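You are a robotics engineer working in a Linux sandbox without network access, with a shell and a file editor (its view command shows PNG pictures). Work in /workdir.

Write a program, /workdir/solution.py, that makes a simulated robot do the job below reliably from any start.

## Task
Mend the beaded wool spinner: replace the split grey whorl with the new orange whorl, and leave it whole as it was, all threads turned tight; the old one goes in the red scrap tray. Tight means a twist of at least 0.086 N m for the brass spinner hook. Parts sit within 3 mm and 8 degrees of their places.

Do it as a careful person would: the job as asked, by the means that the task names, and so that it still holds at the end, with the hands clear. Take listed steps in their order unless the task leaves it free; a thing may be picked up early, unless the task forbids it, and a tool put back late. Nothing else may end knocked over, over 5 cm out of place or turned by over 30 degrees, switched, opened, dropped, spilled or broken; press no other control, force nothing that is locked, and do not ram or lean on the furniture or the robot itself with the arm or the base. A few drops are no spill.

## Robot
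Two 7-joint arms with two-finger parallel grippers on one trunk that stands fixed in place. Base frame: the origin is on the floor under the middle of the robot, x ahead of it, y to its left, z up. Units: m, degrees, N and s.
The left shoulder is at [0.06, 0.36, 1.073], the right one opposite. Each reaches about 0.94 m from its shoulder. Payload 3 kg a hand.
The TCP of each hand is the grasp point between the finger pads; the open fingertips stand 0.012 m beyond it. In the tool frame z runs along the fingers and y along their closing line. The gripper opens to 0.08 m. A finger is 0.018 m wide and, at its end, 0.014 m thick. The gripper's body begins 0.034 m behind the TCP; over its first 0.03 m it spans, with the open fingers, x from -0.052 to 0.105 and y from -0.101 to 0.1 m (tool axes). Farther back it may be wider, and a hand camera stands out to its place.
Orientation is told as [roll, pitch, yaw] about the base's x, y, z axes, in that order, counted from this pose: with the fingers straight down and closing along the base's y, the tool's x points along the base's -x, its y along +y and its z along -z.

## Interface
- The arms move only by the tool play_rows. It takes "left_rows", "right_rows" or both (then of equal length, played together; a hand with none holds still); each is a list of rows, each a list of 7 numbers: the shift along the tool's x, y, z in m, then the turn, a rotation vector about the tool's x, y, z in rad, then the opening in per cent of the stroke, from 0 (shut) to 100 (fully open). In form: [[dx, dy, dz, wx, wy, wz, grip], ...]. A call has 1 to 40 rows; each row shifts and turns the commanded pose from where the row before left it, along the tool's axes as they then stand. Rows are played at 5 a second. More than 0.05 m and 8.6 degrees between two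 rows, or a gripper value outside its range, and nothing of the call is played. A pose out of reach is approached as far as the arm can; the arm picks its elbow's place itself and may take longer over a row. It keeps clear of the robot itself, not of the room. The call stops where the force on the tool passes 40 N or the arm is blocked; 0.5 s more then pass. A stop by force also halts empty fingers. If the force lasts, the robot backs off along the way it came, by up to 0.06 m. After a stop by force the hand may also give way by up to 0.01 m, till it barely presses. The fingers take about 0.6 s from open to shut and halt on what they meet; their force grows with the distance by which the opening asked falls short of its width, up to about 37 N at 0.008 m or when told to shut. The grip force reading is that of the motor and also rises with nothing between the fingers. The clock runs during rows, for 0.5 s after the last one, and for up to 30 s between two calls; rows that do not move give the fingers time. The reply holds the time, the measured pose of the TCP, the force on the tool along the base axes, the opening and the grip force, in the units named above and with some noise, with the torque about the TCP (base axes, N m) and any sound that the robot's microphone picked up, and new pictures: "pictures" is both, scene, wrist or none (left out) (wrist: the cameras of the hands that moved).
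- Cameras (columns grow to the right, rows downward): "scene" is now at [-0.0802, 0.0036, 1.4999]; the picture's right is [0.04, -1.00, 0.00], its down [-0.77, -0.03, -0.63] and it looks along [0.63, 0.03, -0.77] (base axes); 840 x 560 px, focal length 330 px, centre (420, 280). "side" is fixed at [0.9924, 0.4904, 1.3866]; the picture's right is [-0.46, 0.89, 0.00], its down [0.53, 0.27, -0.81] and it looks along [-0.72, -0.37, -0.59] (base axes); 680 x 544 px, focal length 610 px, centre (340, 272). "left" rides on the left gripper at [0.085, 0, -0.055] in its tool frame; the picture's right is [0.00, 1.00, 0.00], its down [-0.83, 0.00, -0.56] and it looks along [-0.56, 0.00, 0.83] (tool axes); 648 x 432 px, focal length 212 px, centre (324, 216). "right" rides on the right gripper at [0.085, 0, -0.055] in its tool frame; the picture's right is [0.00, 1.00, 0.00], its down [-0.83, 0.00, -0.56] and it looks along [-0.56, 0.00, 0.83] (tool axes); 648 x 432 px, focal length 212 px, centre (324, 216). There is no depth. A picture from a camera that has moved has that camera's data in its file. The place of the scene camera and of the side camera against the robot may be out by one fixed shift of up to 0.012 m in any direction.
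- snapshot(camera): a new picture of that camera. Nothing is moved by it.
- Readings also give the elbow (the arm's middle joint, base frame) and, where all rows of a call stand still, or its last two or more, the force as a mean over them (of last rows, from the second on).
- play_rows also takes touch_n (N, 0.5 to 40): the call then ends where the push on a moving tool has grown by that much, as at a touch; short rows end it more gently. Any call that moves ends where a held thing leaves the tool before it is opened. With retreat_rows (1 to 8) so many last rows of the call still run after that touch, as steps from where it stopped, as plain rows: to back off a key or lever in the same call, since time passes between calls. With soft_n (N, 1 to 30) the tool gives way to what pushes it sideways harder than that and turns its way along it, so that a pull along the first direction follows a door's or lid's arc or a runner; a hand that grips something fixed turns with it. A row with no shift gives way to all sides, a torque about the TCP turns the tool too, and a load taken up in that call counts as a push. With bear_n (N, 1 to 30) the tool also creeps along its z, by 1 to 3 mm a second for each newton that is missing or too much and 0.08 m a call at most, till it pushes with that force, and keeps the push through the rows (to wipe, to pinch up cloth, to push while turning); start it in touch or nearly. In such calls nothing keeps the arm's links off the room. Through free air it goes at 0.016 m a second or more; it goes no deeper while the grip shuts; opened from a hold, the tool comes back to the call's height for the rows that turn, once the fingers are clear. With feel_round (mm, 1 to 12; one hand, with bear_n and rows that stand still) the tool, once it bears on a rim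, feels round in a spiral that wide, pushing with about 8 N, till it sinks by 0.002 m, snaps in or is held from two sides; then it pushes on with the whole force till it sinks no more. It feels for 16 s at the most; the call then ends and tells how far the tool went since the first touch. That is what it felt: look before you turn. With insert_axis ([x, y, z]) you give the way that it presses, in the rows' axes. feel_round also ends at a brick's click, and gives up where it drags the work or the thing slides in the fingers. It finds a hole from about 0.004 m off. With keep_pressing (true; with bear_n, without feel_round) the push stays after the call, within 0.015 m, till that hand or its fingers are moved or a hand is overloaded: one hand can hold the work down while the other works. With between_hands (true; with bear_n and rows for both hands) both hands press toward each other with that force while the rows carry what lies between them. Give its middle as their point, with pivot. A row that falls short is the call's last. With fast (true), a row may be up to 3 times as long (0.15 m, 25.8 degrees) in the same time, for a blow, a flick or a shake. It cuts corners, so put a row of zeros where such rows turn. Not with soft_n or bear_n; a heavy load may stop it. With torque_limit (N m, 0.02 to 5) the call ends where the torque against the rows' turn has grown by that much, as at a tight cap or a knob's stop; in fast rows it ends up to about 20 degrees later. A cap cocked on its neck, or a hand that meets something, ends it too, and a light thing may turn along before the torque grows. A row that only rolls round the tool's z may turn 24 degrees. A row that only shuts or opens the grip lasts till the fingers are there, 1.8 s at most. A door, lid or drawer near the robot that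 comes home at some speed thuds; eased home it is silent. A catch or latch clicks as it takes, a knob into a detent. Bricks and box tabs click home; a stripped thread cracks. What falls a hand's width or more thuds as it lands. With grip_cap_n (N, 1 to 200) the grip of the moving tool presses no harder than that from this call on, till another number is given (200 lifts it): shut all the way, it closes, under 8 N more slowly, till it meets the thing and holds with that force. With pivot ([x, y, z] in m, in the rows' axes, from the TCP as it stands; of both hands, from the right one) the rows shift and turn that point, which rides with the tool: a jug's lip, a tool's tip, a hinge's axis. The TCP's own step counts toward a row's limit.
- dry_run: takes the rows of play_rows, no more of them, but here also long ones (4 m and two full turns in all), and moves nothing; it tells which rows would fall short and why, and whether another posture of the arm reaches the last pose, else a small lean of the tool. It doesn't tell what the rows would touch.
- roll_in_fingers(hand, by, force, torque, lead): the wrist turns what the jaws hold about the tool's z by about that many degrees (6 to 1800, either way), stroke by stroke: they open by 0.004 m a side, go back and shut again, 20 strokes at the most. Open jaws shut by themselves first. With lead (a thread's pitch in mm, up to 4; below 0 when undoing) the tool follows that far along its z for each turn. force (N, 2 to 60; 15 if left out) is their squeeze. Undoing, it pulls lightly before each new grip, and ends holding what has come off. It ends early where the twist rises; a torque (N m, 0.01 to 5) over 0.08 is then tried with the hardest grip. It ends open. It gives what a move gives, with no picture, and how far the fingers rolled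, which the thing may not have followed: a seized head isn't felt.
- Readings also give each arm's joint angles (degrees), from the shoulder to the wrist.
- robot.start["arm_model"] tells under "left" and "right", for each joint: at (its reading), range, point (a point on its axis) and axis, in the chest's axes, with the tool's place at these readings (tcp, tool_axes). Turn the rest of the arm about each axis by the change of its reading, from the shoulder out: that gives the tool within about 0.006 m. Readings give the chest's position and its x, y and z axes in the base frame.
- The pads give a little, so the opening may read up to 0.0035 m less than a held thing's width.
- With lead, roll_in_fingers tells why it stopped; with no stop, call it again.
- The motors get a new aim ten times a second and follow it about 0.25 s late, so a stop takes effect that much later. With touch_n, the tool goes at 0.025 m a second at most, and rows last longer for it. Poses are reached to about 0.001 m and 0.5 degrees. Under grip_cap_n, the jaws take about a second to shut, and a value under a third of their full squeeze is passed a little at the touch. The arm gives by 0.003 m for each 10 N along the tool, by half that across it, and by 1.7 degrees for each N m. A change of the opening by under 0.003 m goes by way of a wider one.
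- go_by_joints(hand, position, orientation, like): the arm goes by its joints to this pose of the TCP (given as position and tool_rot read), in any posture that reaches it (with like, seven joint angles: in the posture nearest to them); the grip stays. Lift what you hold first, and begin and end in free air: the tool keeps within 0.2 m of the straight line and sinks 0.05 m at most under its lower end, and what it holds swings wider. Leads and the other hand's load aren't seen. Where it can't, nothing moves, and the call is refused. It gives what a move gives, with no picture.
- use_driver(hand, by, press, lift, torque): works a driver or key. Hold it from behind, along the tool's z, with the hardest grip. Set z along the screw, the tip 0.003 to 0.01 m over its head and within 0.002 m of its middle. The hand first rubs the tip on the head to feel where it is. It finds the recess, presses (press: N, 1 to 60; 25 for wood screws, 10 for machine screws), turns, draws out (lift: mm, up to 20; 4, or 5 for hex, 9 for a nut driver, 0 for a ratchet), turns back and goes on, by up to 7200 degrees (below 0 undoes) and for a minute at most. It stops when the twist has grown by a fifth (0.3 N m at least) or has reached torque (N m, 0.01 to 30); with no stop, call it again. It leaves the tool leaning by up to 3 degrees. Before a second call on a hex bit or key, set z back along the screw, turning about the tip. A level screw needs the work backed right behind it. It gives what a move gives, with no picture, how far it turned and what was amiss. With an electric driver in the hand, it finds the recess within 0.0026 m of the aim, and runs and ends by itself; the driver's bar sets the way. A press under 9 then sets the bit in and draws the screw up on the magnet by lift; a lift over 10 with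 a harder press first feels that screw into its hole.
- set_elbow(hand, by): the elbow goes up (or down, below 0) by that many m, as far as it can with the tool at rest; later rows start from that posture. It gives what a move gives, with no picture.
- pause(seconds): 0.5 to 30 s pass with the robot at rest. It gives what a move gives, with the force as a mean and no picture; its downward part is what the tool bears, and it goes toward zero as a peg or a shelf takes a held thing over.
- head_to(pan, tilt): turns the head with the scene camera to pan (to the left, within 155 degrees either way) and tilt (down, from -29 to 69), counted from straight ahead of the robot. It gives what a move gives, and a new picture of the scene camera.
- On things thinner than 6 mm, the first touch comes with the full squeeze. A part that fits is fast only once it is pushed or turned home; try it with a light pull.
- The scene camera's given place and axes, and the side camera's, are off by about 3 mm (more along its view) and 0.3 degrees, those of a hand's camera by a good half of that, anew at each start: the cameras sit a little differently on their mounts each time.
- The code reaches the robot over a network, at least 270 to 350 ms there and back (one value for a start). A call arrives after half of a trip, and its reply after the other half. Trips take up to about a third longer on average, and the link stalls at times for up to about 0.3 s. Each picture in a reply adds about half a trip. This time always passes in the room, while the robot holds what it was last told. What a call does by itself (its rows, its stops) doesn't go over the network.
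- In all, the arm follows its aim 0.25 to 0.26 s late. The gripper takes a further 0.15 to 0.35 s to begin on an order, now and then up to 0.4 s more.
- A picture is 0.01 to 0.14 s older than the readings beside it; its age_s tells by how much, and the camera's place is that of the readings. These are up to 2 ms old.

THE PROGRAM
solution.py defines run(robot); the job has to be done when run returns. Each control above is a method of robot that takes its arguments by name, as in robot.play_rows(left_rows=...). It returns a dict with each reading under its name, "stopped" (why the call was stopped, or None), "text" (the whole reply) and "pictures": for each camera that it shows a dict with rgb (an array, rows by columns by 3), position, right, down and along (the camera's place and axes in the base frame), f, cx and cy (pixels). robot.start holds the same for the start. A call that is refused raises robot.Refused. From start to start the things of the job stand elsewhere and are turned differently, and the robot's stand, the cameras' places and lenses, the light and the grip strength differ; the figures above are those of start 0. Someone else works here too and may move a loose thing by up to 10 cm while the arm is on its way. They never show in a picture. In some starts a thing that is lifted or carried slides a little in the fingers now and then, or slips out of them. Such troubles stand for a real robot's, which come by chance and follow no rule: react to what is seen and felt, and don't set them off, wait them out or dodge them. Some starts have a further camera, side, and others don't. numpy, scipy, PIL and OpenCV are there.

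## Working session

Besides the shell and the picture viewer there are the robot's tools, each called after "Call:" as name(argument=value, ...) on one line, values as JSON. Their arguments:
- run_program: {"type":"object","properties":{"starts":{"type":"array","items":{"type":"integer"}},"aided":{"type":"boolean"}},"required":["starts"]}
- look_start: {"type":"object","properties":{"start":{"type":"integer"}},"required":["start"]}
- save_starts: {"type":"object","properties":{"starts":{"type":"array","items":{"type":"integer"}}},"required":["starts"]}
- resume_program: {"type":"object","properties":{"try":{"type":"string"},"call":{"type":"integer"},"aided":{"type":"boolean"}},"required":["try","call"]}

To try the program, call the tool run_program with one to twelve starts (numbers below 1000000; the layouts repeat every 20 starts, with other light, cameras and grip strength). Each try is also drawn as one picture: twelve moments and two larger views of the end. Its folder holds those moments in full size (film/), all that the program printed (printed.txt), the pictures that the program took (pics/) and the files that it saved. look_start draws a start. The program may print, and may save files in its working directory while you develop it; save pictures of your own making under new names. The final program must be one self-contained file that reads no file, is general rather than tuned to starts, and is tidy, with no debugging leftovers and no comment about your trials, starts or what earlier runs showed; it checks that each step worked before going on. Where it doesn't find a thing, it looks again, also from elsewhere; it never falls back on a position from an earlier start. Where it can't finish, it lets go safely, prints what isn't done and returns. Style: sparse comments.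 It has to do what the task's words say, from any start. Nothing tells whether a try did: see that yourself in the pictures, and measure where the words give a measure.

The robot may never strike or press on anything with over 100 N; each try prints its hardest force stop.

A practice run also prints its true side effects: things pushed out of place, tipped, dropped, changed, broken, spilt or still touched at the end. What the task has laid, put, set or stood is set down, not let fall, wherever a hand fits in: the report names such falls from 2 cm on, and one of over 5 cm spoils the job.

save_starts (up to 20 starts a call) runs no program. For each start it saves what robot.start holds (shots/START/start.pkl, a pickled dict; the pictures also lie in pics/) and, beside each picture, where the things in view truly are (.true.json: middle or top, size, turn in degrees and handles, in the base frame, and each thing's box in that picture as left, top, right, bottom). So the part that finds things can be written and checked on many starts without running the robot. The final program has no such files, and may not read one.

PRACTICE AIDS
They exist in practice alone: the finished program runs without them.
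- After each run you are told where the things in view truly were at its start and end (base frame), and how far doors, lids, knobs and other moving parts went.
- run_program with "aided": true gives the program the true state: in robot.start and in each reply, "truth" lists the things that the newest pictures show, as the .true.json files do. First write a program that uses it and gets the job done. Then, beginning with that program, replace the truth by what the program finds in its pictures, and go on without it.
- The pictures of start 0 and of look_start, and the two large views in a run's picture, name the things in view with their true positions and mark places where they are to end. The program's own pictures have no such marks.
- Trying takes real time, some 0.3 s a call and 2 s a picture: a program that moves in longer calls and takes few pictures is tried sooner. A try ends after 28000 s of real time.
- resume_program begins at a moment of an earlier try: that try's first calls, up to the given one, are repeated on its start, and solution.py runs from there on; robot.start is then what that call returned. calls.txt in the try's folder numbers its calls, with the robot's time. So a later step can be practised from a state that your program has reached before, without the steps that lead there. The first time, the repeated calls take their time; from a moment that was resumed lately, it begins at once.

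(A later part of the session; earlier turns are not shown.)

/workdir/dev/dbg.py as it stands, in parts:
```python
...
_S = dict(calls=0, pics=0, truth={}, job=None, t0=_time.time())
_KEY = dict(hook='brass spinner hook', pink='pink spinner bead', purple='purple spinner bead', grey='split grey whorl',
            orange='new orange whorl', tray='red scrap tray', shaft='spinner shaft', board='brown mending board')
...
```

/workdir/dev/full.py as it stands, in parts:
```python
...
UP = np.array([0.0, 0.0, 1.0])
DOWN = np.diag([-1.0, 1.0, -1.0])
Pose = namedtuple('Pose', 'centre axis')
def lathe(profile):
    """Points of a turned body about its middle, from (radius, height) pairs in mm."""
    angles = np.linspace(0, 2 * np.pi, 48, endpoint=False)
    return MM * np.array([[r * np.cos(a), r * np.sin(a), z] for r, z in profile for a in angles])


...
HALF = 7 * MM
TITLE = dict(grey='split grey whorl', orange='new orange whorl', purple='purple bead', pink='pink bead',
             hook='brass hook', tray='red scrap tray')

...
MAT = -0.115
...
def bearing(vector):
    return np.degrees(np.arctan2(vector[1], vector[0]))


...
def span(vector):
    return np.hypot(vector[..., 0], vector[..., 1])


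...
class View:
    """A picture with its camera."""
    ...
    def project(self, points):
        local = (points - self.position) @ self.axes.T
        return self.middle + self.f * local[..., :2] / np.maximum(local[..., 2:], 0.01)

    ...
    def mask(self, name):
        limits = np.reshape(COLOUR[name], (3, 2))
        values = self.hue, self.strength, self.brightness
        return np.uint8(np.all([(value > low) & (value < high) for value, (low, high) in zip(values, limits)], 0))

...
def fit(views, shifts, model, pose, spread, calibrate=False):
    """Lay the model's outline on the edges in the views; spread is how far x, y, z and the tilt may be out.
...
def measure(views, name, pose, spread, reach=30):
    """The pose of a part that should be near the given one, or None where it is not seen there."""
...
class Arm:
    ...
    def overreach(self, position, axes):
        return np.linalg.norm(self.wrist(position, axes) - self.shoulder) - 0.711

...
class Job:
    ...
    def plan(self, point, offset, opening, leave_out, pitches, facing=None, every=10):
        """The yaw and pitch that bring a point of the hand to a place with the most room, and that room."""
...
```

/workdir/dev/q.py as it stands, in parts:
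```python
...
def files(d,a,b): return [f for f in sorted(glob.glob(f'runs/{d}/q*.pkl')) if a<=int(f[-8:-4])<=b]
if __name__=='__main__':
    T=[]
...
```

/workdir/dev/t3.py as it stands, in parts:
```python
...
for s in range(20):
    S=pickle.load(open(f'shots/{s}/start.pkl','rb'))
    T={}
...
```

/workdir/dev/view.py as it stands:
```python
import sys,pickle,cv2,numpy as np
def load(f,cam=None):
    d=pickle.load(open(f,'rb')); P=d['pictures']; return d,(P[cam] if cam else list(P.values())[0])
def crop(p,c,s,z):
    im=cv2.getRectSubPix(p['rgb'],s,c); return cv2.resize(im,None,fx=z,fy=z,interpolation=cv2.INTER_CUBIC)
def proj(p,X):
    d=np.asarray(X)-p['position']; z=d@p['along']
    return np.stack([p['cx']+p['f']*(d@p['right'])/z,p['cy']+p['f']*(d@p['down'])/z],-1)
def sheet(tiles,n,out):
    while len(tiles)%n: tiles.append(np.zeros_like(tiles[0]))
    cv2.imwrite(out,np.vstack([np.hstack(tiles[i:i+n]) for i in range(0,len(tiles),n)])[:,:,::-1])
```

```bash
cd /workdir; cat dev/stats.py; cat > dev/t6.py <<'EOF'
import sys,glob,pickle,json; sys.path.insert(0,'dev')
from full import *
np.set_printoptions(suppress=True,precision=3,linewidth=200)
class R: pass
def job(s):
    r=R(); r.start=pickle.load(open(f'shots/{s}/start.pkl','rb')); j=Job(r); T={}
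    for f in glob.glob(f'shots/{s}/**/*.true.json',recursive=True):
        d=json.load(open(f)); d=d if isinstance(d,list) else d.get('things',d)
        for t in d: T[t['name']]=t
    j.collar=np.array(T['pink spinner bead']['centre'])-[0,0,0.035]
    j.tray=(np.array(T['red scrap tray']['centre']),T['red scrap tray']['yaw']%90)
    j.loose={'orange':Pose(np.array(T['new orange whorl']['centre']),UP)}
    j.stack=[]
    return j,T
if __name__=='__main__':
  for s in range(20):
    j,T=job(s); c,turn=j.tray; c=c*[1,1,0]+[0,0,0.757]
    out=''
    for side in (0,1):
        far=j.worker.overreach(j.collar+0.051*UP,DOWN)
        y,p,room=j.plan(c,np.array([0,0,0.009]),0.06,['tray','grey'],np.array([0,-6,6,-12,12,-18,18]),facing=turn+45,every=90)
        o=j.loose['orange'].centre
        y2,p2,room2=j.plan(o,np.array([0,0,0.009]),0.068,['orange'],(0,-6,-12,-18,10,20))
        out+=f' | far {far:6.3f} tray y{y and round(y)} p{p} {room*1e3:5.1f}  or y{y2 and round(y2)} p{p2} {room2*1e3:5.1f}'
        j.worker,j.holder=j.holder,j.worker
    print(s,j.collar[:2],f'tray d {span(c-j.collar):.3f} b {bearing(c-j.collar):4.0f} rel {(bearing(c-j.collar)-turn)%90:3.0f} or d {span(o-j.collar):.3f}',out)
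EOF
python dev/t6.py
```

```text
import sys,glob,json; sys.path.insert(0,'dev')
from view import *
np.set_printoptions(suppress=True,precision=2,linewidth=200)
def hsv(p): return cv2.cvtColor(p['rgb'].astype(np.float32)/255,cv2.COLOR_RGB2HSV)
out={}
def add(k,p,X,r=1):
    u=proj(p,X); H=hsv(p); x,y=int(round(u[0]-.5)),int(round(u[1]-.5))
    if r<x<H.shape[1]-r and r<y<H.shape[0]-r:
        q=H[y-r:y+r+1,x-r:x+r+1].reshape(-1,3).copy(); q[:,0]=(q[:,0]+180)%360-180
        out.setdefault(k,[]).append(np.median(q,0))
def samples(tag,p,T,r):
    for n,t in T.items():
        c=np.array(t.get('centre',t.get('top'))); d=p['position']-c; d[2]=0; d/=np.linalg.norm(d); e=np.array([-d[1],d[0],0])
        if 'bead' in n or 'hook' in n:
            add((tag,n),p,c+d*0.009-[0,0,0.008 if 'hook' in n else 0],r)
        elif 'whorl' in n: add((tag,n),p,c+e*0.017+[0,0,.007],r); add((tag,n),p,c+d*0.017+[0,0,.007],r)
        elif 'inside' in n: add((tag,n),p,c+e*0.02,r);add((tag,n),p,c-e*0.02,r)
for i in range(20):
    s=pickle.load(open(f'shots/{i}/start.pkl','rb'))
    for cam in ('scene','left','right'):
        T={t['name']:t for t in json.load(open(f'shots/{i}/pics/000_{cam}.true.json'))['things']}
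        samples('scene' if cam=='scene' else 'far',s['pictures'][cam],T,0)
for f in glob.glob('runs/016_*/v[2-5].pkl'):
    d,p=load(f); samples('near',p,{t['name']:t for t in d['truth']},1)
for k,v in sorted(out.items()):
    v=np.array(v); print(k,len(v),*[np.percentile(v[:,j],[2,15,50,85,98]) for j in range(3)])Traceback (most recent call last):
  File "/workdir/dev/t6.py", line 17, in <module>
    j,T=job(s); c,turn=j.tray; c=c*[1,1,0]+[0,0,0.757]
        ~~~^^^
  File "/workdir/dev/t6.py", line 11, in job
    j.tray=(np.array(T['red scrap tray']['centre']),T['red scrap tray']['yaw']%90)
                     ~^^^^^^^^^^^^^^^^^^
KeyError: 'red scrap tray'
```

```bash
cd /workdir; python - <<'EOF'
import json
for t in json.load(open('shots/0/pics/000_scene.true.json'))['things']: print(t)
EOF
```

```text
{'name': 'new orange whorl', 'centre': [0.488, 0.153, 0.755], 'size': [0.054, 0.054, 0.014], 'yaw': 140.0, 'tilt': 0, 'foot_top_z': [0.748, 0.762], 'box': [366, 281, 385, 298]}
{'name': 'purple spinner bead', 'centre': [0.532, 0.112, 0.884], 'size': [0.019, 0.019, 0.014], 'yaw': -135.0, 'tilt': 0, 'foot_top_z': [0.877, 0.891]}
{'name': 'pink spinner bead', 'centre': [0.532, 0.112, 0.898], 'size': [0.019, 0.019, 0.014], 'yaw': -135.0, 'tilt': 0, 'foot_top_z': [0.891, 0.905]}
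{'name': 'brass spinner hook', 'centre': [0.532, 0.112, 0.92], 'size': [0.018, 0.018, 0.03], 'yaw': -135.0, 'tilt': 0, 'foot_top_z': [0.905, 0.935], 'box': [384, 231, 391, 243]}
{'name': 'split grey whorl', 'centre': [0.532, 0.112, 0.87], 'size': [0.054, 0.054, 0.014], 'yaw': -135.0, 'tilt': 0, 'foot_top_z': [0.863, 0.877], 'box': [379, 242, 399, 259]}
{'name': 'red scrap tray inside', 'top': [0.625, 0.163, 0.752], 'size': [0.082, 0.082], 'yaw': -135.0}
{'name': 'spinner shaft', 'centre': [0.532, 0.112, 0.83], 'size': [0.02, 0.02, 0.164], 'yaw': -135.0, 'tilt': 0, 'foot_top_z': [0.748, 0.912], 'box': [388, 259, 392, 271]}
{'name': 'brown mending board', 'centre': [0.535, 0.115, 0.766], 'size': [0.3, 0.19, 0.052], 'yaw': -135.0, 'tilt': 0, 'foot_top_z': [0.74, 0.792], 'box': [335, 237, 450, 331]}
```

```bash
cd /workdir; sed -i "s/j.tray=(np.array(T\['red scrap tray'\]\['centre'\]),T\['red scrap tray'\]\['yaw'\]%90)/j.tray=(np.array(T['red scrap tray inside']['top'])+[0,0,0.007],T['red scrap tray inside']['yaw']%90)/" dev/t6.py; python dev/t6.py
```

```text
0 [0.532 0.112] tray d 0.106 b   29 rel  74 or d 0.060  | far -0.263 tray y0 p0  15.0  or y-38 p-12  13.0 | far -0.129 tray y0 p0  15.0  or y-2 p-12  12.2
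1 [0.567 0.006] tray d 0.106 b   29 rel  74 or d 0.072  | far -0.178 tray y0.0 p0  15.0  or y-220 p-6  15.2 | far -0.171 tray y0.0 p0  15.0  or y107 p0  10.1
2 [0.532 0.041] tray d 0.106 b   29 rel  74 or d 0.110  | far -0.227 tray y0 p0  15.0  or y3 p0  19.9 | far -0.177 tray y0 p0  15.0  or y7 p0  29.3
3 [0.567 0.006] tray d 0.106 b   29 rel  74 or d 0.068  | far -0.178 tray y0 p0  15.0  or y27 p-6  15.8 | far -0.171 tray y0 p0  15.0  or y25 p-6  15.7
4 [0.567 0.006] tray d 0.106 b   29 rel  74 or d 0.103  | far -0.178 tray y0.0 p0  15.0  or y45 p0  14.0 | far -0.171 tray y0 p0  15.0  or y56 p0  33.9
5 [0.602 0.041] tray d 0.107 b   28 rel  73 or d 0.078  | far -0.168 tray y0.0 p0  15.0  or y-67 p0  14.2 | far -0.123 tray y0.0 p0  15.0  or y-60 p0  12.1
6 [0.567 0.006] tray d 0.089 b   38 rel  34 or d 0.083  | far -0.178 tray y-131 p0  15.0  or y-1 p0  21.1 | far -0.171 tray y-41 p12  -5.0  or y-1 p0  21.1
7 [ 0.673 -0.03 ] tray d 0.107 b   28 rel  73 or d 0.073  | far -0.070 tray y0.0 p0  15.0  or y-16 p0  11.2 | far -0.101 tray y0.0 p-6   5.8  or y-9 p0  11.0
8 [ 0.602 -0.03 ] tray d 0.092 b   44 rel  85 or d 0.060  | far -0.129 tray y4 p0  13.4  or y-19 p-12  12.3 | far -0.162 tray y4 p0  13.4  or y-16 p-12  11.9
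9 [ 0.602 -0.03 ] tray d 0.107 b   28 rel  73 or d 0.073  | far -0.129 tray y0 p0  15.0  or y-221 p-6  16.4 | far -0.162 tray y0.0 p0  15.0  or y103 p0  10.9
10 [0.602 0.112] tray d 0.107 b   28 rel  73 or d 0.100  | far -0.201 tray y0 p0  15.0  or y45 p0  14.0 | far -0.078 tray y90 p-18 -10.1  or y63 p0  33.8
11 [0.602 0.112] tray d 0.087 b   43 rel  78 or d 0.065  | far -0.200 tray y10 p0  15.0  or y69 p-12  12.5 | far -0.078 tray y10 p-6   5.2  or y104 p-6  12.8
12 [ 0.638 -0.065] tray d 0.085 b -108 rel  31 or d 0.118  | far -0.079 tray y-4 p-18  -0.9  or y-27 p0  28.0 | far -0.148 tray y86 p0  20.7  or y-23 p0  27.2
13 [0.567 0.076] tray d 0.106 b   29 rel  74 or d 0.116  | far -0.215 tray y0 p0  15.0  or y0 p0  51.5 | far -0.128 tray y0 p0  15.0  or y4 p0  52.8
14 [0.602 0.041] tray d 0.107 b   28 rel  73 or d 0.093  | far -0.168 tray y0 p0  15.0  or y2 p0  31.1 | far -0.123 tray y0.0 p0  15.0  or y-1 p0  31.0
15 [0.567 0.076] tray d 0.087 b   21 rel  61 or d 0.123  | far -0.215 tray y-175 p0  15.0  or y-1 p0  55.4 | far -0.128 tray y185 p0  15.0  or y4 p0  56.4
16 [0.602 0.112] tray d 0.107 b   28 rel  73 or d 0.100  | far -0.201 tray y0 p0  15.0  or y5 p0  31.1 | far -0.078 tray y90 p-18 -10.1  or y10 p0  33.4
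17 [0.638 0.076] tray d 0.106 b   29 rel  74 or d 0.105  | far -0.153 tray y0.0 p0  15.0  or y3 p0  35.0 | far -0.073 tray y0.0 p-18 -15.9  or y6 p0  37.2
18 [ 0.747 -0.045] tray d 0.106 b   74 rel  74 or d 0.061  | far  0.000 tray y45 p0  18.9  or y-14 p-12  13.7 | far -0.041 tray y45 p-12  -7.3  or y-4 p-12  13.0
19 [0.638 0.006] tray d 0.095 b   68 rel  33 or d 0.170  | far -0.119 tray y-100 p0  15.0  or y56 p-6  24.9 | far -0.113 tray y-10 p0 -10.0  or y-3 p0  53.5
```

```bash
cd /workdir; for d in 017_start0 018_start21 018_start22 018_start27; do echo == $d; awk '/screw_on\(\)/{p=1} p' runs/$d/printed.txt | cut -c1-200 | grep -v "stroke(.*-288" | sed 's/\[0\.[0-9 .-]*\],0.00/../' | head -34; done
```

```text
== 017_start0
#332 t588.5 > screw_on()
  #344 steady() -> None p [0.5329 0.1128 0.8284] w 0.0077 F [0.6, -0.2, 0.4]
  #348 sight(pin,74.3562,-5.7103) -> P([0.5335 0.1109 0.9119] [-0.  0.]) [shaft [0.533, 0.111, 0.83] y-139.0 t0]
      #351 t625.3 play_rows stop=stopped in row 7 (left hand): the force on the tool changed by as much as was asked; the commanded pose now lies on the row's line, as far along as the tool got ["stop
  #351 peck(..40) -> -0.0005 off [0.2 1.  0.5] F [-0.3, -0.6, 1.0]
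      #359 t635.4 play_rows stop=stopped in row 8 (left hand): the force on the tool changed by as much as was asked; the commanded pose now lies on the row's line, as far along as the tool got ["stop
  #359 peck(..50) -> 0.0009 off [ 0.4 -0.2 -0.9] F [-0.9, -1.0, -0.4]
  #381 sight(hook,74.3562) -> P([0.5338 0.1105 0.915 ] [ 0. -0.]) [hook [0.533, 0.11, 0.923] y43.0 t0]
  #405 sight(hook,74.3562) -> P([0.534  0.1103 0.9127] [-0. -0.]) [hook [0.533, 0.109, 0.92] y-100.0 t1]
  #433 sight(hook,74.3562) -> P([0.5339 0.1106 0.9122] [-0.  0.]) [hook [0.533, 0.11, 0.92] y-175.0 t0]
  #440 sight(hook) -> P([0.534  0.1106 0.9122] [-0. -0.]) [hook [0.533, 0.11, 0.92] y-175.0 t0]
#440 t805.3 > tighten()
  #446 steady() -> None p [0.5325 0.1106 0.8508] w 0.0189 F [0.2, -0.3, -0.2]
  #451 sight(hook,-52.0169) -> P([0.5334 0.1123 0.9121] [0. 0.]) [hook [0.533, 0.112, 0.92] y-175.0 t0]
      #458 t835.6 play_rows stop=stopped in row 3 (left hand): the torque grew by the amount asked; the commanded pose is now the measured one ['stopped in row 3 (left hand): the torque grew by the am
  #458 stroke([0.5334 0.1123 0.9121],-52.0169,-90) -> stopped in row 3 (left hand): the torque grew by the amount asked; the yaw -56.2 p [0.5332 0.1131 0.9187] w 0.017 F [0.3, 0.1, 0.1] M [-0.04, 0.02
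calls 464 pics 83 sim 847.0 real 930
== 018_start21
#338 t601.6 > screw_on()
  #350 steady() -> None p [0.5665 0.0058 0.8297] w 0.008 F [0.4, -0.7, 1.1]
  !! #352 in hand hook off [-1.8  0.1  0.4] tilt 0 pitch 0 w 0.0171
  !! #354 in hand hook off [-1.7  0.1  1. ] tilt 0 pitch 0 w 0.0171
  #354 sight(pin,66.9673,0.1120) -> P([0.5654 0.0063 0.9116] [-0. -0.]) [shaft [0.567, 0.006, 0.83] y-133.0 t0]
  #361 peck(..40) -> -0.0012 off [1.3 0.6 1.2] F [1.0, 0.1, 0.3]
  #367 peck(..50) -> 0.0004 off [-0.4  0.5 -0.4] F [0.7, 1.1, -0.7]
  #388 sight(hook,66.9673) -> P([0.5643 0.0054 0.9146] [-0.  -0.1]) [hook [0.565, 0.006, 0.923] y51.0 t1]
  #411 sight(hook,66.9673) -> P([0.5643 0.0052 0.9118] [-0. -0.]) [hook [0.565, 0.005, 0.92] y-93.0 t1]
  #418 sight(hook) -> P([0.5643 0.0053 0.9121] [-0.  0.]) [hook [0.565, 0.006, 0.92] y-93.0 t1]
#418 t760.5 > tighten()
  #424 steady() -> None p [0.5659 0.0034 0.851 ] w 0.0186 F [-0.4, -0.8, -0.1]
  #429 sight(hook,-61.2037) -> P([0.5649 0.0039 0.9124] [0. 0.]) [hook [0.566, 0.004, 0.92] y-93.0 t1]
  #436 stroke([0.5649 0.0039 0.9124],-61.2037,-90) -> None yaw -151.2 p [0.5644 0.0037 0.9183] w 0.0167 F [2.1, -0.6, 2.6] M [0.05, 0.04, -0.01]
  #442 stroke([0.5649 0.0039 0.9124],-61.2037,-90) -> stopped in row 31  yaw -132.0 p [0.5653 0.0045 0.9192] w 0.0165 F [0.1, 0.9, 0.3] M [-0.01, -0.02, -0.07]
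  #446 stroke([0.5649 0.0039 0.9124],-61.2037,-90) -> stopped in row 3 ( yaw -65.5 p [0.5653 0.0038 0.9188] w 0.0166 F [-0.5, 0.2, -0.7] M [-0.03, 0.0, -0.09]
                                                                                                                                                                                                        
calls 452 pics 85 sim 830.8 real 855
== 018_start22
#314 t590.1 > screw_on()
  #324 steady() -> None p [0.5307 0.0417 0.8297] w 0.0078 F [2.1, -1.1, 0.5]
  #328 sight(pin,67.9564,-0.1922) -> P([0.5301 0.0414 0.9121] [0. 0.]) [shaft [0.53, 0.04, 0.83] y-130.0 t1]
  #335 peck(..40) -> -0.0010 off [1.3 0.4 1. ] F [-0.1, -0.2, -0.3]
  #343 peck(..50) -> 0.0008 off [ 0.3 -0.6 -0.8] F [0.6, -0.9, -0.9]
  #363 sight(hook,67.9564) -> P([0.53   0.0408 0.9152] [-0. -0.]) [hook [0.53, 0.04, 0.923] y61.0 t0]
  #387 sight(hook,67.9564) -> P([0.5301 0.0408 0.9125] [-0.  0.]) [hook [0.53, 0.04, 0.92] y-84.0 t0]
  #394 sight(hook) -> P([0.5299 0.0407 0.9128] [-0.  0.]) [hook [0.53, 0.04, 0.92] y-84.0 t0]
#394 t753.3 > tighten()
  #399 steady() -> None p [0.5298 0.0401 0.851 ] w 0.0188 F [-0.6, -0.2, 1.3]
  #404 sight(hook,-56.4868) -> P([0.5292 0.0408 0.9123] [-0.   0.1]) [hook [0.529, 0.04, 0.92] y-84.0 t0]
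  #411 stroke([0.5292 0.0408 0.9123],-56.4868,-90) -> None yaw -146.5 p [0.5301 0.0406 0.9192] w 0.0163 F [1.0, -0.3, -0.9] M [-0.08, -0.02, 0.0]
  #415 stroke([0.5292 0.0408 0.9123],-56.4868,-90) -> stopped in row 31  yaw -127.9 p [0.5302 0.0407 0.9194] w 0.0166 F [0.2, 0.5, -0.1] M [0.02, 0.02, -0.09]
  #422 stroke([0.5292 0.0408 0.9123],-56.4868,-90) -> stopped in row 3 ( yaw -58.5 p [0.529  0.0406 0.9193] w 0.0169 F [0.2, -0.9, -0.6] M [0.0, -0.02, -0.01]
                                                                                                                                                                                                        
calls 428 pics 81 sim 827.1 real 869
== 018_start27
#319 t570.4 > screw_on()
  #326 steady() -> None p [ 0.6729 -0.0308  0.8303] w 0.0078 F [0.2, -0.5, -0.3]
  #330 sight(pin,69.5000,0.1100) -> P([ 0.6727 -0.0335  0.9121] [ 0. -0.]) [shaft [0.673, -0.031, 0.83] y-138.0 t1]
  #332 peck([ 0.6699 -0.0324  0.9121],0.0040) -> 0.0006 off [ 0.9  0.3 -0.6] F [0.2, -0.3, 0.2]
  #340 peck([ 0.6727 -0.0335  0.9121],0.0050) -> -0.0008 off [-0.  -0.3  0.8] F [-0.1, -0.2, 1.6]
  #348 peck([ 0.6727 -0.0335  0.9121],0.0050) -> 0.0006 off [-0.1  0.4 -0.6] F [-0.3, -1.0, 1.0]
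  #356 peck([ 0.6724 -0.0344  0.9121],0.0050) -> 0.0004 off [-0.8  0.2 -0.4] F [-0.2, 1.1, -0.2]
  #360 peck([ 0.6731 -0.0325  0.9121],0.0050) -> 0.0005 off [-0.3 -0.2 -0.5] F [-0.6, 0.7, 0.2]
  #368 peck([ 0.6719 -0.0332  0.9121],0.0050) -> 0.0005 off [ 0.4 -0.3 -0.5] F [-0.3, 1.1, 1.9]
  #376 peck([ 0.6736 -0.0338  0.9121],0.0050) -> 0.0006 off [-0.8  0.1 -0.6] F [-0.7, 0.5, -0.1]
  #384 peck([ 0.672  -0.0353  0.9121],0.0050) -> -0.0009 off [ 0.5 -0.2  0.9] F [-0.8, -0.7, 0.1]
  #392 peck([ 0.6734 -0.0316  0.9121],0.0050) -> 0.0006 off [-0.6 -0.  -0.6] F [0.2, -1.1, 0.8]
brass hook: it does not go over the pin; trying again
#396 t682.9 > screw_on()
  #405 steady() -> None p [ 0.6733 -0.0307  0.8302] w 0.0077 F [-0.2, 0.7, 0.4]
  !! #407 in hand hook off [1.6 0.2 1.4] tilt 1 pitch 0 w 0.0169
  #409 sight(pin,69.5000,0.1100) -> P([ 0.6734 -0.0326  0.9121] [ 0. -0.]) [shaft [0.673, -0.032, 0.83] y-138.0 t0]
  #412 peck([ 0.6706 -0.0316  0.9121],0.0040) -> -0.0010 off [-0.3 -0.1  1. ] F [0.6, 0.7, 0.8]
  #420 peck([ 0.6734 -0.0326  0.9121],0.0050) -> 0.0005 off [-0.7  0.1 -0.5] F [-0.7, 0.2, 0.2]
  #442 sight(hook,69.5000) -> P([ 0.6727 -0.0333  0.9154] [-0.  -0.1]) [hook [0.672, -0.033, 0.923] y32.0 t1]
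  #464 sight(hook,69.5000) -> P([ 0.6727 -0.0334  0.9127] [-0. -0.]) [hook [0.672, -0.033, 0.92] y-111.0 t1]
  #488 sight(hook,69.5000) -> P([ 0.6727 -0.0334  0.9123] [-0. -0.]) [hook [0.672, -0.033, 0.92] y-136.0 t0]
  #495 sight(hook) -> P([ 0.673  -0.0334  0.9121] [-0.  0.]) [hook [0.672, -0.033, 0.92] y-136.0 t0]
#495 t885.0 > tighten()
  #500 steady() -> None p [ 0.6725 -0.0323  0.8507] w 0.0183 F [0.1, 0.0, 0.3]
  #505 sight(hook,-68.7391) -> P([ 0.6731 -0.0316  0.9123] [0. 0.]) [hook [0.672, -0.032, 0.92] y-136.0 t0]
  #512 stroke([ 0.6731 -0.0316  0.9123],-68.7391,-90) -> stopped in row 3 ( yaw -72.2 p [ 0.673  -0.0322  0.9196] w 0.0166 F [-0.6, 0.4, 0.3] M [0.02, 0.01, -0.02]
                                                                                                                                                                                                        
calls 518 pics 85 sim 923.9 real 1057
```

```bash
cd /workdir; python - <<'EOF'
import glob,pickle
for d in ['017_start0','018_start21','018_start22','018_start27']:
    s=''
    for f in sorted(glob.glob(f'runs/{d}/q*.pkl')):
        D=pickle.load(open(f,'rb')); T={t['name']:t for t in D['truth']}
        if 'spinner shaft' in T and (int(f[-8:-4])>335 or int(f[-8:-4])<110):
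            h=T.get('brass spinner hook',{})
            s+=f" {f[-7:-4]}:{T['spinner shaft']['yaw']:.0f}/{h.get('yaw')}"
    print(d,s)
EOF
ls runs/018_start21 | grep -v "^q\|^state"; tail -12 runs/018_start21/calls.txt | cut -c1-200
```

```text
017_start0  004:-135/-135.0 006:-135/-135.0 008:-135/-135.0 010:-135/-135.0 012:-135/-135.0 014:-135/-135.0 016:-135/-135.0 019:-135/-135.0 021:-135/-135.0 032:-137/-137.0 034:-137/-137.0 051:-137/-46.0 053:-137/-47.0 101:-139/95.0 346:-139/52.0 348:-139/131.0 379:-144/43.0 381:-144/43.0 403:-145/-100.0 405:-145/-100.0 431:-74/-175.0 433:-74/-175.0 438:-74/-175.0 440:-74/-175.0 449:-74/-175.0 451:-74/-175.0
018_start21  004:-135/-135.0 006:-135/-135.0 008:-135/-135.0 010:-135/-135.0 012:-135/-135.0 014:-135/-135.0 016:-135/-135.0 019:-135/-135.0 021:-135/-135.0 031:-135/-135.0 033:-135/-135.0 053:-135/-45.0 055:-135/-45.0 103:-132/96.0 337:-133/89.0 352:-133/42.0 354:-133/123.0 386:-134/51.0 388:-134/51.0 409:-134/-93.0 411:-134/-93.0 416:-134/-93.0 418:-134/-93.0 427:-134/-93.0 429:-134/-93.0
018_start22  004:-135/-135.0 006:-135/-135.0 008:-135/-135.0 010:-135/-135.0 012:-135/-135.0 014:-135/-135.0 016:-135/-135.0 019:-135/-135.0 021:-135/-135.0 031:-135/-135.0 033:-135/-135.0 051:-135/-45.0 053:-135/-45.0 095:-128/96.0 104:-128/71.0 361:-131/61.0 363:-131/61.0 385:-132/-84.0 387:-132/-84.0 392:-131/-84.0 394:-131/-84.0 402:-132/-84.0 404:-132/-84.0
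018_start27  004:-135/-135.0 006:-135/-135.0 008:-135/-135.0 010:-135/-135.0 012:-135/-135.0 014:-135/-135.0 016:-135/-135.0 019:-135/-135.0 021:-135/-135.0 033:-135/-135.0 035:-135/-135.0 052:-135/-45.0 054:-135/-45.0 097:-138/94.0 106:-138/78.0 407:-138/25.0 409:-138/104.0 440:-139/32.0 442:-139/32.0 462:-140/-111.0 464:-140/-111.0 486:-6/-136.0 488:-6/-136.0 493:-6/-136.0 495:-6/-136.0 503:-6/-136.0 505:-6/-136.0
calls.txt
film
film.png
pics
printed.txt
solution.py
441 804.0 s play_rows
442 813.5 s play_rows
443 815.2 s play_rows
444 816.6 s play_rows
445 818.1 s play_rows
446 819.6 s play_rows
447 821.4 s play_rows
448 822.7 s play_rows
449 824.1 s play_rows
450 825.5 s play_rows
451 827.4 s play_rows
452 830.8 s go_by_joints
```

```bash
cd /workdir; cat > dev/t7.py <<'EOF'
import sys,glob,pickle; sys.path.insert(0,'dev')
from full import *
np.set_printoptions(suppress=True,precision=1,linewidth=200)
KEY = dict(hook='brass spinner hook', pink='pink spinner bead', purple='purple spinner bead', grey='split grey whorl',orange='new orange whorl')
E={}
for d in sys.argv[1:]:
  for f in sorted(glob.glob(f'runs/{d}/q*.pkl')):
    D=pickle.load(open(f,'rb')); n=D['held']
    if not n or not D['truth']: continue
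    side=list(D['pictures'])[0]; R=D['readings']
    T={t['name']:t for t in D['truth']}
    if KEY[n] not in T: continue
    pos=np.array(R[side+'_position']); ax=Rotation.from_euler('xyz',R[side+'_tool_rot'],degrees=True).as_matrix()@DOWN
    g=Pose(*D['grasp']); v=View(D['pictures'][side],D['fix'],D['mat'])
    t=(np.array(T[KEY[n]]['centre'])-pos)@ax-(0.008*g.axis if n=='hook' else 0)
    p=measure([v],n,Pose(pos+ax@g.centre,ax@g.axis),(0.002,0.002,0.002,0.05),reach=20)
    if p is None: print(f,n,'none'); continue
    m=(p.centre-pos)@ax; a=p.axis
    print(f[5:],n,'truth',t*1e3,'old err',(g.centre-t)*1e3,'new err',(m-t)*1e3,'tilt',T[KEY[n]]['tilt'],np.degrees(np.arccos(a[2])).round(1),np.degrees(a@ax)[:2])
    E.setdefault(n,[]).append([*(g.centre-t),*(m-t)])
for n,e in E.items(): print(n,np.mean(e,0)*1e3,np.std(e,0)*1e3)
EOF
python dev/t7.py 017_start0 018_start21 018_start22 018_start27 018_start32
```

```text
017_start0/q0110.pkl hook truth [-0.8 -0.6  7.4] old err [-1.6  0.6  0.2] new err [-0.1  0.4 -1.3] tilt 1 1.4 [ 1.3 -0.3]
017_start0/q0139.pkl pink truth [-0.3 -0.3  8. ] old err [-0.5  0.3 -0.2] new err [-0.6  0.7 -0.1] tilt 2 0.5 [-0.4 -0. ]
017_start0/q0164.pkl purple truth [1.4 0.2 6.6] old err [-1.6 -0.2  0.1] new err [-2.4  0.3  0.6] tilt 2 0.2 [-0.   0.2]
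017_start0/q0190.pkl grey truth [ 0.6 -0.1  9.2] old err [-1.   0.1 -0.8] new err [-1.1  0.3 -0.6] tilt 0 1.7 [ 1.6 -0.4]
017_start0/q0220.pkl orange truth [ 0.2 -1.1 10. ] old err [-0.1  1.1 -1. ] new err [ 0.7  0.9 -0.7] tilt 2 0.7 [-9.6 -0.2]
017_start0/q0222.pkl orange truth [ 0.6  0.2 10.1] old err [-0.6 -0.2 -1. ] new err [-0.8  0.1 -0.8] tilt 2 0.6 [-9.6 -0. ]
017_start0/q0260.pkl purple truth [ 1.1 -0.1  8. ] old err [-0.6  0.1 -0.4] new err [-0.9  0.9  0.3] tilt 0 0.3 [0.2 0.1]
017_start0/q0262.pkl purple truth [0.5 0.6 8.3] old err [-0.  -0.6 -0.7] new err [-1.4  0.3  0.5] tilt 0 0.4 [-0.  0.]
017_start0/q0300.pkl pink truth [0.3 0.5 6.3] old err [-0.7 -0.5 -0. ] new err [-1.1  0.3  0.7] tilt 1 0.3 [-0.2  0. ]
017_start0/q0302.pkl pink truth [-0.1  0.9  6.7] old err [-0.3 -0.9 -0.4] new err [-1.3  0.1  0.3] tilt 0 0.2 [-0.1 -0. ]
017_start0/q0346.pkl hook truth [ 0.7 -0.4  7. ] old err [-1.3  0.4 -0.2] new err [ 0.2  1.  -0.8] tilt 0 1.3 [-4.4 -0.2]
017_start0/q0348.pkl hook truth [1.1 0.6 6.6] old err [-1.7 -0.6  0.2] new err [-0.3 -0.8 -0.7] tilt 0 1.5 [-4.2 -1.1]
018_start21/q0112.pkl hook truth [ 0.5 -0.6  6.2] old err [-1.   0.6  2. ] new err [ 1.2  0.9 -0.3] tilt 0 1.8 [ 1.4 -0.8]
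018_start21/q0141.pkl pink truth [-1.7  0.3  6.9] old err [ 0.9 -0.3  0.1] new err [ 1.  -0.7 -0.3] tilt 0 0.1 [-0.  0.]
018_start21/q0166.pkl purple truth [-0.3  0.2  7.6] old err [-0.  -0.2 -0.4] new err [-1.4 -1.   0.1] tilt 0 0.1 [-0.2  0.1]
018_start21/q0195.pkl grey truth [-0.   0.1  9.1] old err [-0.8 -0.1 -0. ] new err [ 0.7 -0.3 -0.3] tilt 1 0.6 [0.7 0. ]
018_start21/q0235.pkl orange truth [-0.2  0.5  8.2] old err [ 0.5 -0.5  0.2] new err [-0.7 -1.   0.4] tilt 2 0.5 [-4.   0.4]
018_start21/q0237.pkl orange truth [0.5 0.2 9.1] old err [-0.2 -0.2 -0.6] new err [-0.4  0.5 -0.3] tilt 2 0.7 [-4.1 -0.5]
018_start21/q0271.pkl purple truth [ 0.2 -0.5  6.6] old err [-1.6  0.5  0.6] new err [-1.6 -0.1  0.3] tilt 4 0.4 [-6.   0.3]
018_start21/q0273.pkl purple truth [0.8 0.2 5.9] old err [-2.3 -0.2  1.2] new err [-1.3 -1.4  0.8] tilt 4 0.4 [-5.4  0.4]
018_start21/q0306.pkl pink truth [-1.4 -0.8  7.1] old err [ 0.9  0.8 -0.1] new err [-0.9 -0.9  0.3] tilt 0 0.3 [0.1 0.1]
018_start21/q0308.pkl pink truth [-1.6  0.4  6.7] old err [ 1.1 -0.4  0.3] new err [ 0.6 -0.7  0.7] tilt 0 0.2 [0.2 0. ]
018_start21/q0352.pkl hook truth [-1.6  0.1  7. ] old err [ 1.8 -0.1 -0.4] new err [ 1.7 -0.4 -0.6] tilt 0 0.9 [ 1.1 -0.1]
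018_start21/q0354.pkl hook truth [-1.5  0.1  7.6] old err [ 1.7 -0.1 -1. ] new err [ 1.6  0.2 -0.9] tilt 0 1.2 [1.1 0.4]
018_start22/q0104.pkl hook truth [ 0.2 -0.1  7.3] old err [-0.6  0.1  0.2] new err [ 0.2  1.1 -0.5] tilt 1 1.2 [1.  0.7]
018_start22/q0132.pkl pink truth [-0.1 -0.   7.5] old err [-0.4  0.  -0.3] new err [ 1.3  0.6 -0.4] tilt 2 0.3 [0.1 0. ]
018_start22/q0156.pkl purple truth [-1.7 -0.1  6.5] old err [1.2 0.1 0.9] new err [-1.1  0.7  0.6] tilt 2 0.3 [-0.1  0. ]
018_start22/q0181.pkl grey truth [1.1 0.3 8.1] old err [-1.7 -0.3  0.3] new err [-0.7  0.4  0.1] tilt 2 1.9 [1.4 1.4]
018_start22/q0212.pkl orange truth [0.2 0.9 9.9] old err [-0.2 -0.9 -0.8] new err [-0.   0.9 -0.1] tilt 2 0.2 [1.9 0. ]
018_start22/q0214.pkl orange truth [0.7 0.4 9.8] old err [-0.7 -0.4 -0.7] new err [-1.1  0.1  0. ] tilt 2 0.4 [2.  0.4]
018_start22/q0248.pkl purple truth [0.9 0.5 6.1] old err [-1.7 -0.5  1.4] new err [-1.   0.6  1.6] tilt 0 0.3 [-6.3  0.2]
018_start22/q0250.pkl purple truth [ 1.4 -0.8  7. ] old err [-2.2  0.8  0.5] new err [-2.5  1.2  0.9] tilt 0 0.4 [-6.5  0.2]
018_start22/q0281.pkl pink truth [-0.3 -0.1  6.9] old err [-0.1  0.1  0.1] new err [-0.8 -0.6 -0. ] tilt 1 0.3 [-0.2  0.1]
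018_start22/q0283.pkl pink truth [-1.   0.2  6.3] old err [ 0.6 -0.2  0.8] new err [0.2 0.2 1. ] tilt 1 0.3 [-0.1 -0.1]
018_start22/q0326.pkl hook truth [-0.4  0.2  8.1] old err [ 0.7 -0.2 -0.7] new err [ 0.4  1.  -0.1] tilt 0 1.4 [ 1. -0.]
018_start22/q0328.pkl hook truth [-0.   0.4  8.3] old err [ 0.3 -0.4 -0.9] new err [-0.5 -0.1 -0.8] tilt 0 0.6 [ 0.2 -0.2]
018_start27/q0106.pkl hook truth [-0.5  0.3  6.6] old err [-1.3 -0.3  0.4] new err [ 0.1 -0.9 -0.8] tilt 0 1.8 [ 1.7 -0.9]
018_start27/q0135.pkl pink truth [0.5 0.5 7.6] old err [ 0.3 -0.5 -0.7] new err [ 0.  -1.2 -0.9] tilt 1 0.1 [-0.1 -0.1]
018_start27/q0159.pkl purple truth [ 1.  -0.2  7.5] old err [-1.4  0.2 -0.2] new err [-2.   0.7 -0.2] tilt 1 0.3 [-0.3 -0. ]
018_start27/q0184.pkl grey truth [0.8 0.6 8.3] old err [-0.5 -0.6  0.4] new err [-0.8 -0.9 -0.3] tilt 0 1.6 [ 1.8 -0.1]
018_start27/q0214.pkl orange truth [ 1.5 -0.4 15.1] old err [-3.   0.4 -6.3] new err [-0.6  0.6 -1.1] tilt 4 4.7 [-3.4  0. ]
018_start27/q0216.pkl orange truth [ 1.2 -0.1 14.7] old err [-2.7  0.1 -5.9] new err [ 0.1 -0.7 -1. ] tilt 3 4.5 [-3.3 -0.2]
018_start27/q0251.pkl purple truth [-0.6 -0.4  8.1] old err [ 0.3  0.4 -1.1] new err [-0.9 -0.2 -0.4] tilt 4 0.2 [ 0.2 -0.1]
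018_start27/q0253.pkl purple truth [ 0.  -0.2  8.5] old err [-0.3  0.2 -1.5] new err [-1.4  0.6 -0.2] tilt 4 0.5 [ 0.  -0.1]
018_start27/q0286.pkl pink truth [1.  0.2 8.5] old err [-0.4 -0.2 -1.4] new err [-1.3  0.7 -0.2] tilt 0 0.5 [-0.6  0. ]
018_start27/q0288.pkl pink truth [0.6 0.1 7.7] old err [ 0.  -0.1 -0.6] new err [-1.5 -0.8 -0.5] tilt 0 0.2 [-0.4 -0.1]
018_start27/q0328.pkl hook truth [ 0.2 -0.   7.7] old err [-0.8  0.  -0.6] new err [ 0.  -0.3 -0.8] tilt 0 1.0 [ 1.  -0.3]
018_start27/q0330.pkl hook truth [-0.1 -0.5  7.4] old err [-0.5  0.5 -0.3] new err [ 0.3 -0.4 -0.8] tilt 0 1.3 [1.4 0.4]
018_start27/q0407.pkl hook truth [0.9 0.2 8.5] old err [-1.6 -0.2 -1.4] new err [-0.8 -0.5 -1.5] tilt 1 1.6 [ 1.2 -0.9]
018_start27/q0409.pkl hook truth [ 0.2 -0.4  8.2] old err [-0.8  0.4 -1.1] new err [ 0.6 -0.7 -1. ] tilt 1 1.4 [ 1.6 -0.3]
018_start32/q0104.pkl hook truth [-0.1 -0.1  6.8] old err [-2.2  0.1  0.8] new err [-0.8 -0.5 -0.1] tilt 0 1.8 [ 1.9 -0. ]
018_start32/q0129.pkl pink truth [ 0.4 -0.3  6.5] old err [-0.2  0.3  0.7] new err [-0.7  0.7  0.6] tilt 0 0.2 [ 0.2 -0. ]
018_start32/q0154.pkl purple truth [-0.4  0.1  7.5] old err [ 1.  -0.1  0.2] new err [-1.   0.3  0.9] tilt 0 0.5 [-0.1  0.1]
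hook [-0.6  0.1 -0.2  0.2 -0.  -0.7] [1.2 0.4 0.8 0.7 0.7 0.4]
pink [ 0.1 -0.1 -0.1 -0.4 -0.1  0.1] [0.6 0.4 0.6 0.9 0.7 0.5]
purple [-0.7  0.   0.  -1.4  0.2  0.5] [1.1 0.4 0.9 0.5 0.7 0.5]
grey [-1.  -0.2 -0.  -0.5 -0.1 -0.3] [0.4 0.3 0.5 0.7 0.5 0.2]
orange [-0.9 -0.1 -2.  -0.4  0.2 -0.4] [1.2 0.6 2.4 0.5 0.7 0.5]
```

```bash
cd /workdir; cat > dev/l.py <<'EOF'
import sys,glob,pickle; sys.path.insert(0,'dev')
from full import *
import view
COL=dict(grey=(160,160,160),purple=(160,60,255),pink=(255,150,200),hook=(255,230,0),orange=(255,130,0),tray=(255,0,0),mat=(120,70,30))
def lab(v):
    im=np.zeros(v.rgb.shape,np.uint8)
    for n,c in COL.items(): im[v.mask(n)>0]=c
    return im
def load(f):
    D=pickle.load(open(f,'rb')); side=list(D['pictures'])[0]
    return D,View(D['pictures'][side],D['fix'],D['mat'])
if __name__=='__main__':
  T=[]
  for spec in sys.argv[1:]:
    d,n=spec.split(':'); D,v=load(f'runs/{d}/q{int(n):04d}.pkl'); T+=[v.rgb.astype(np.uint8),lab(v)]
  view.sheet(T,2,'pics/v.png')
EOF
python dev/l.py 018_start27:232 018_start27:234 018_start27:269
```

```text
(no output)
```

View /workdir/pics/v.png

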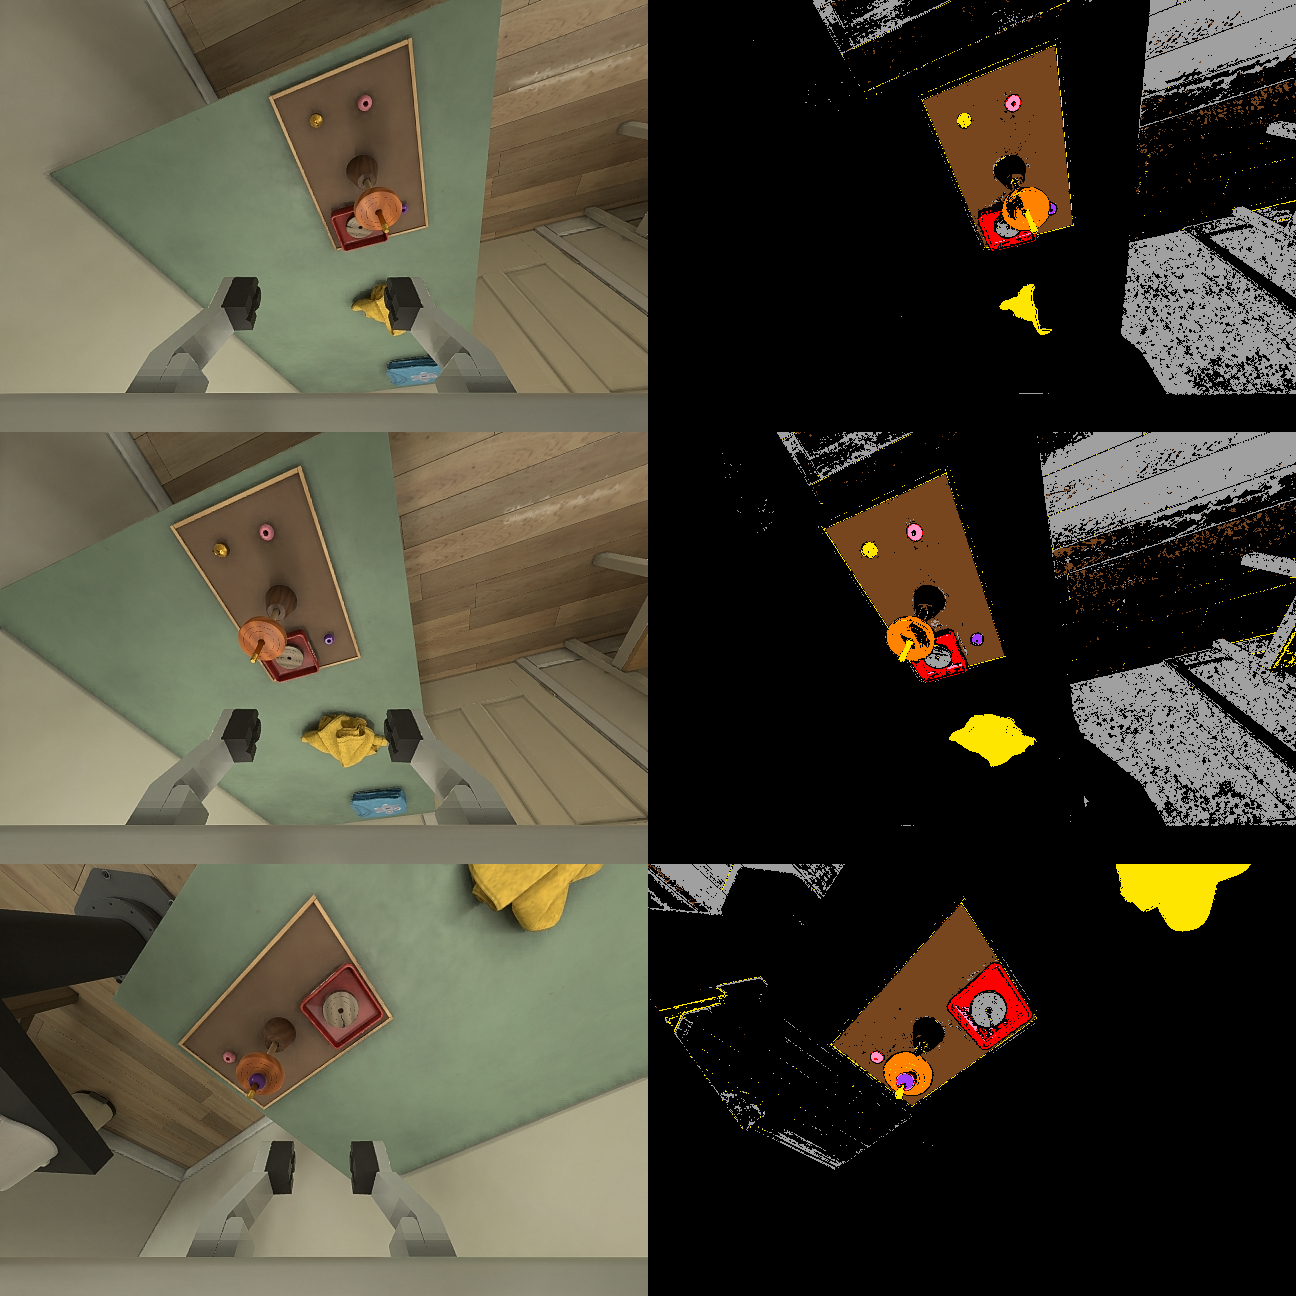

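```bash
cd /workdir; python - <<'EOF'
import glob,pickle,sys
sys.path.insert(0,'dev')
from l import *
for d in ['017_start0','018_start21','018_start22','018_start27']:
    s='';last=None
    for f in sorted(glob.glob(f'runs/{d}/q*.pkl')):
        D=pickle.load(open(f,'rb')); T={t['name']:t for t in D['truth']}
        b=T.get('brown mending board')
        if b and (b['centre'],b['yaw'])!=last:
            last=(b['centre'],b['yaw']); s+=f" {f[-7:-4]}:{b['centre'][:2]}{b['yaw']}"
    print(d,s)
T=[]
for d,n in [('018_start27',19),('018_start27',21),('018_start27',6),('018_start27',12),('018_start21',19),('018_start21',427),('018_start22',19),('018_start22',10)]:
    D,v=load(f'runs/{d}/q{n:04d}.pkl')
    c=[t for t in D['truth'] if t['name']=='spinner shaft'][0]['centre']
    u=v.project(np.array([c[0],c[1],0.77]))
    T.append(cv2.resize(cv2.getRectSubPix(v.rgb.astype(np.uint8),(80,80),tuple(u.tolist())),None,fx=4,fy=4,interpolation=cv2.INTER_CUBIC))
view.sheet(T,4,'pics/v.png')
EOF
```

```text
017_start0  004:[0.535, 0.115]-135.0 051:[0.536, 0.115]-135.0 173:[0.535, 0.113]-135.0 256:[0.536, 0.115]-135.0
018_start21  004:[0.571, 0.009]-135.0 103:[0.57, 0.009]-135.0 386:[0.57, 0.01]-135.0
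018_start22  004:[0.535, 0.045]-135.0 051:[0.535, 0.044]-135.0 095:[0.535, 0.043]-135.0 361:[0.534, 0.044]-135.0
018_start27  004:[0.677, -0.026]-135.0 407:[0.676, -0.027]-135.0 440:[0.676, -0.028]-135.0 442:[0.677, -0.028]-135.0 486:[0.676, -0.028]-135.0 493:[0.676, -0.029]-135.0
```

View /workdir/pics/v.png

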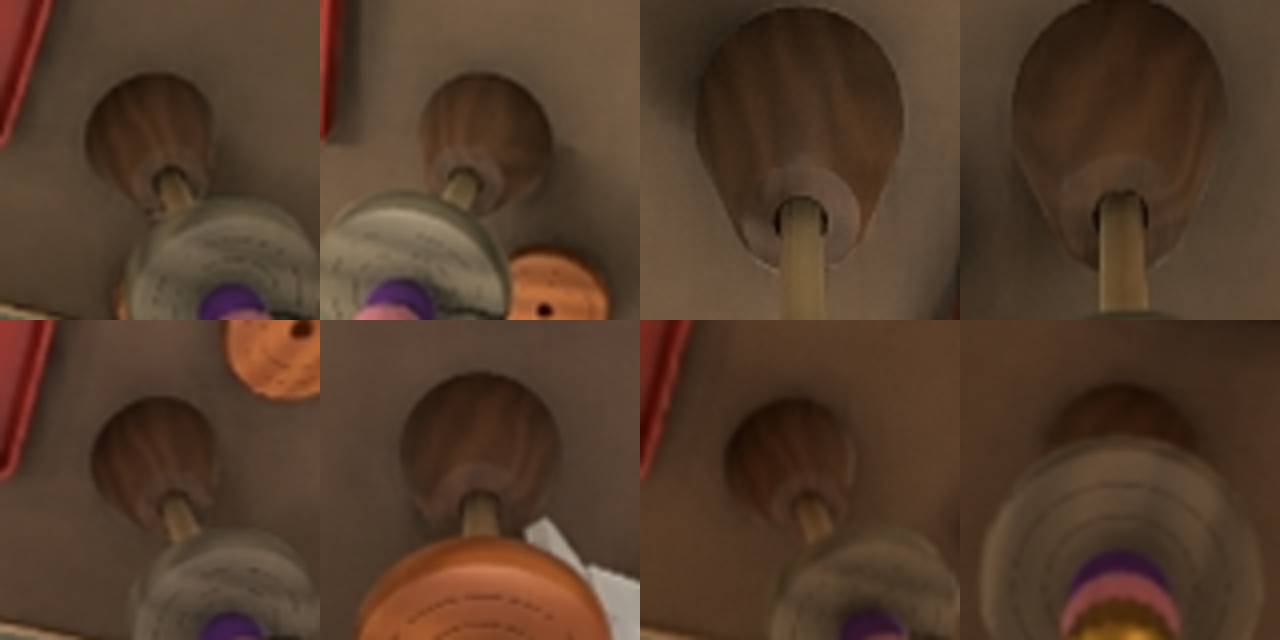

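```bash
cd /workdir; cat > dev/t8.py <<'EOF'
import glob,pickle,sys
sys.path.insert(0,'dev')
from l import *
np.set_printoptions(suppress=True,precision=1,linewidth=200)
runs=['017_start0','018_start21','018_start22','018_start27']
for r0,r1 in [(21,10.5),(22,10.5),(22.5,11),(23,11),(22,12)]:
  FOOT=lathe([(r0,0),(r1,44)]); E=[];SH=[]
  for d in runs:
    fs=sorted(glob.glob(f'runs/{d}/q*.pkl')); L=[(int(f[-8:-4]),*load(f)) for f in fs]
    b0=None
    for (n,D,v),(m,D2,v2) in zip(L,L[1:]):
        T={t['name']:t for t in D2['truth']}
        if b0 is None: b0=np.array(T['spinner shaft']['centre'])-T['brown mending board']['centre']
        side=list(D['pictures'])[0]
        if m-n!=2 or D['mat'] is None or D['held'] or abs(D['readings'][side+'_position'][2]-0.961)>0.005: continue
        t=T['brown mending board']['centre']+b0
        p,share,_=fit([v,v2],[np.zeros(2)]*2,[('foot',FOOT)],Pose(D['collar']+MAT*UP,UP),(0.005,0.005,0.0002,0.001))
        E.append((p.centre-t)[:2]*1e3); SH.append(share)
  print(r0,r1,len(E),np.mean(E,0),np.std(E,0),np.abs(E).max(),round(np.mean(SH),3),round(np.min(SH),3))
EOF
python dev/t8.py
```

```text
21 10.5 64 [0.2 1.9] [2.4 3.2] 7.003532345340083 0.253 0.109
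22 10.5 64 [0.5 2.1] [2.7 2.7] 5.888546864352931 0.331 0.109
22.5 11 64 [-0.4  1.9] [2.7 2.2] 5.268179244312381 0.352 0.125
23 11 64 [-0.7  1.6] [2.3 2. ] 4.648714759282024 0.364 0.18
22 12 64 [0.1 1.8] [2.7 2.6] 5.808084850529513 0.316 0.141
```

```bash
cd /workdir; cat > dev/t9.py <<'EOF'
import glob,pickle,sys
sys.path.insert(0,'dev')
from l import *
np.set_printoptions(suppress=True,precision=1,linewidth=200)
T=[]
FOOT=lathe([(23,0),(11,44)])
for d,n in [('018_start27',6),('018_start27',12),('018_start27',33),('018_start27',35),('018_start21',427),('018_start21',429),('018_start22',31),('018_start22',392)]:
    D,v=load(f'runs/{d}/q{n:04d}.pkl')
    D0,_=load(f'runs/{d}/q0021.pkl'); v=View(D['pictures']['left'],D0['fix'],D0['mat'])
    c=D0['collar']+MAT*UP
    u=np.round(v.project(c+0.02*UP))
    im=cv2.resize(cv2.getRectSubPix(v.rgb.astype(np.uint8),(81,81),tuple(u.tolist())),None,fx=4,fy=4,interpolation=cv2.INTER_CUBIC)
    for p in v.project(c+FOOT): cv2.circle(im,tuple(np.int32((p-u+40.5)*4).tolist()),1,(0,255,0),-1)
    T.append(im)
view.sheet(T,4,'pics/v.png')
EOF
python dev/t9.py
```

```text
(no output)
```

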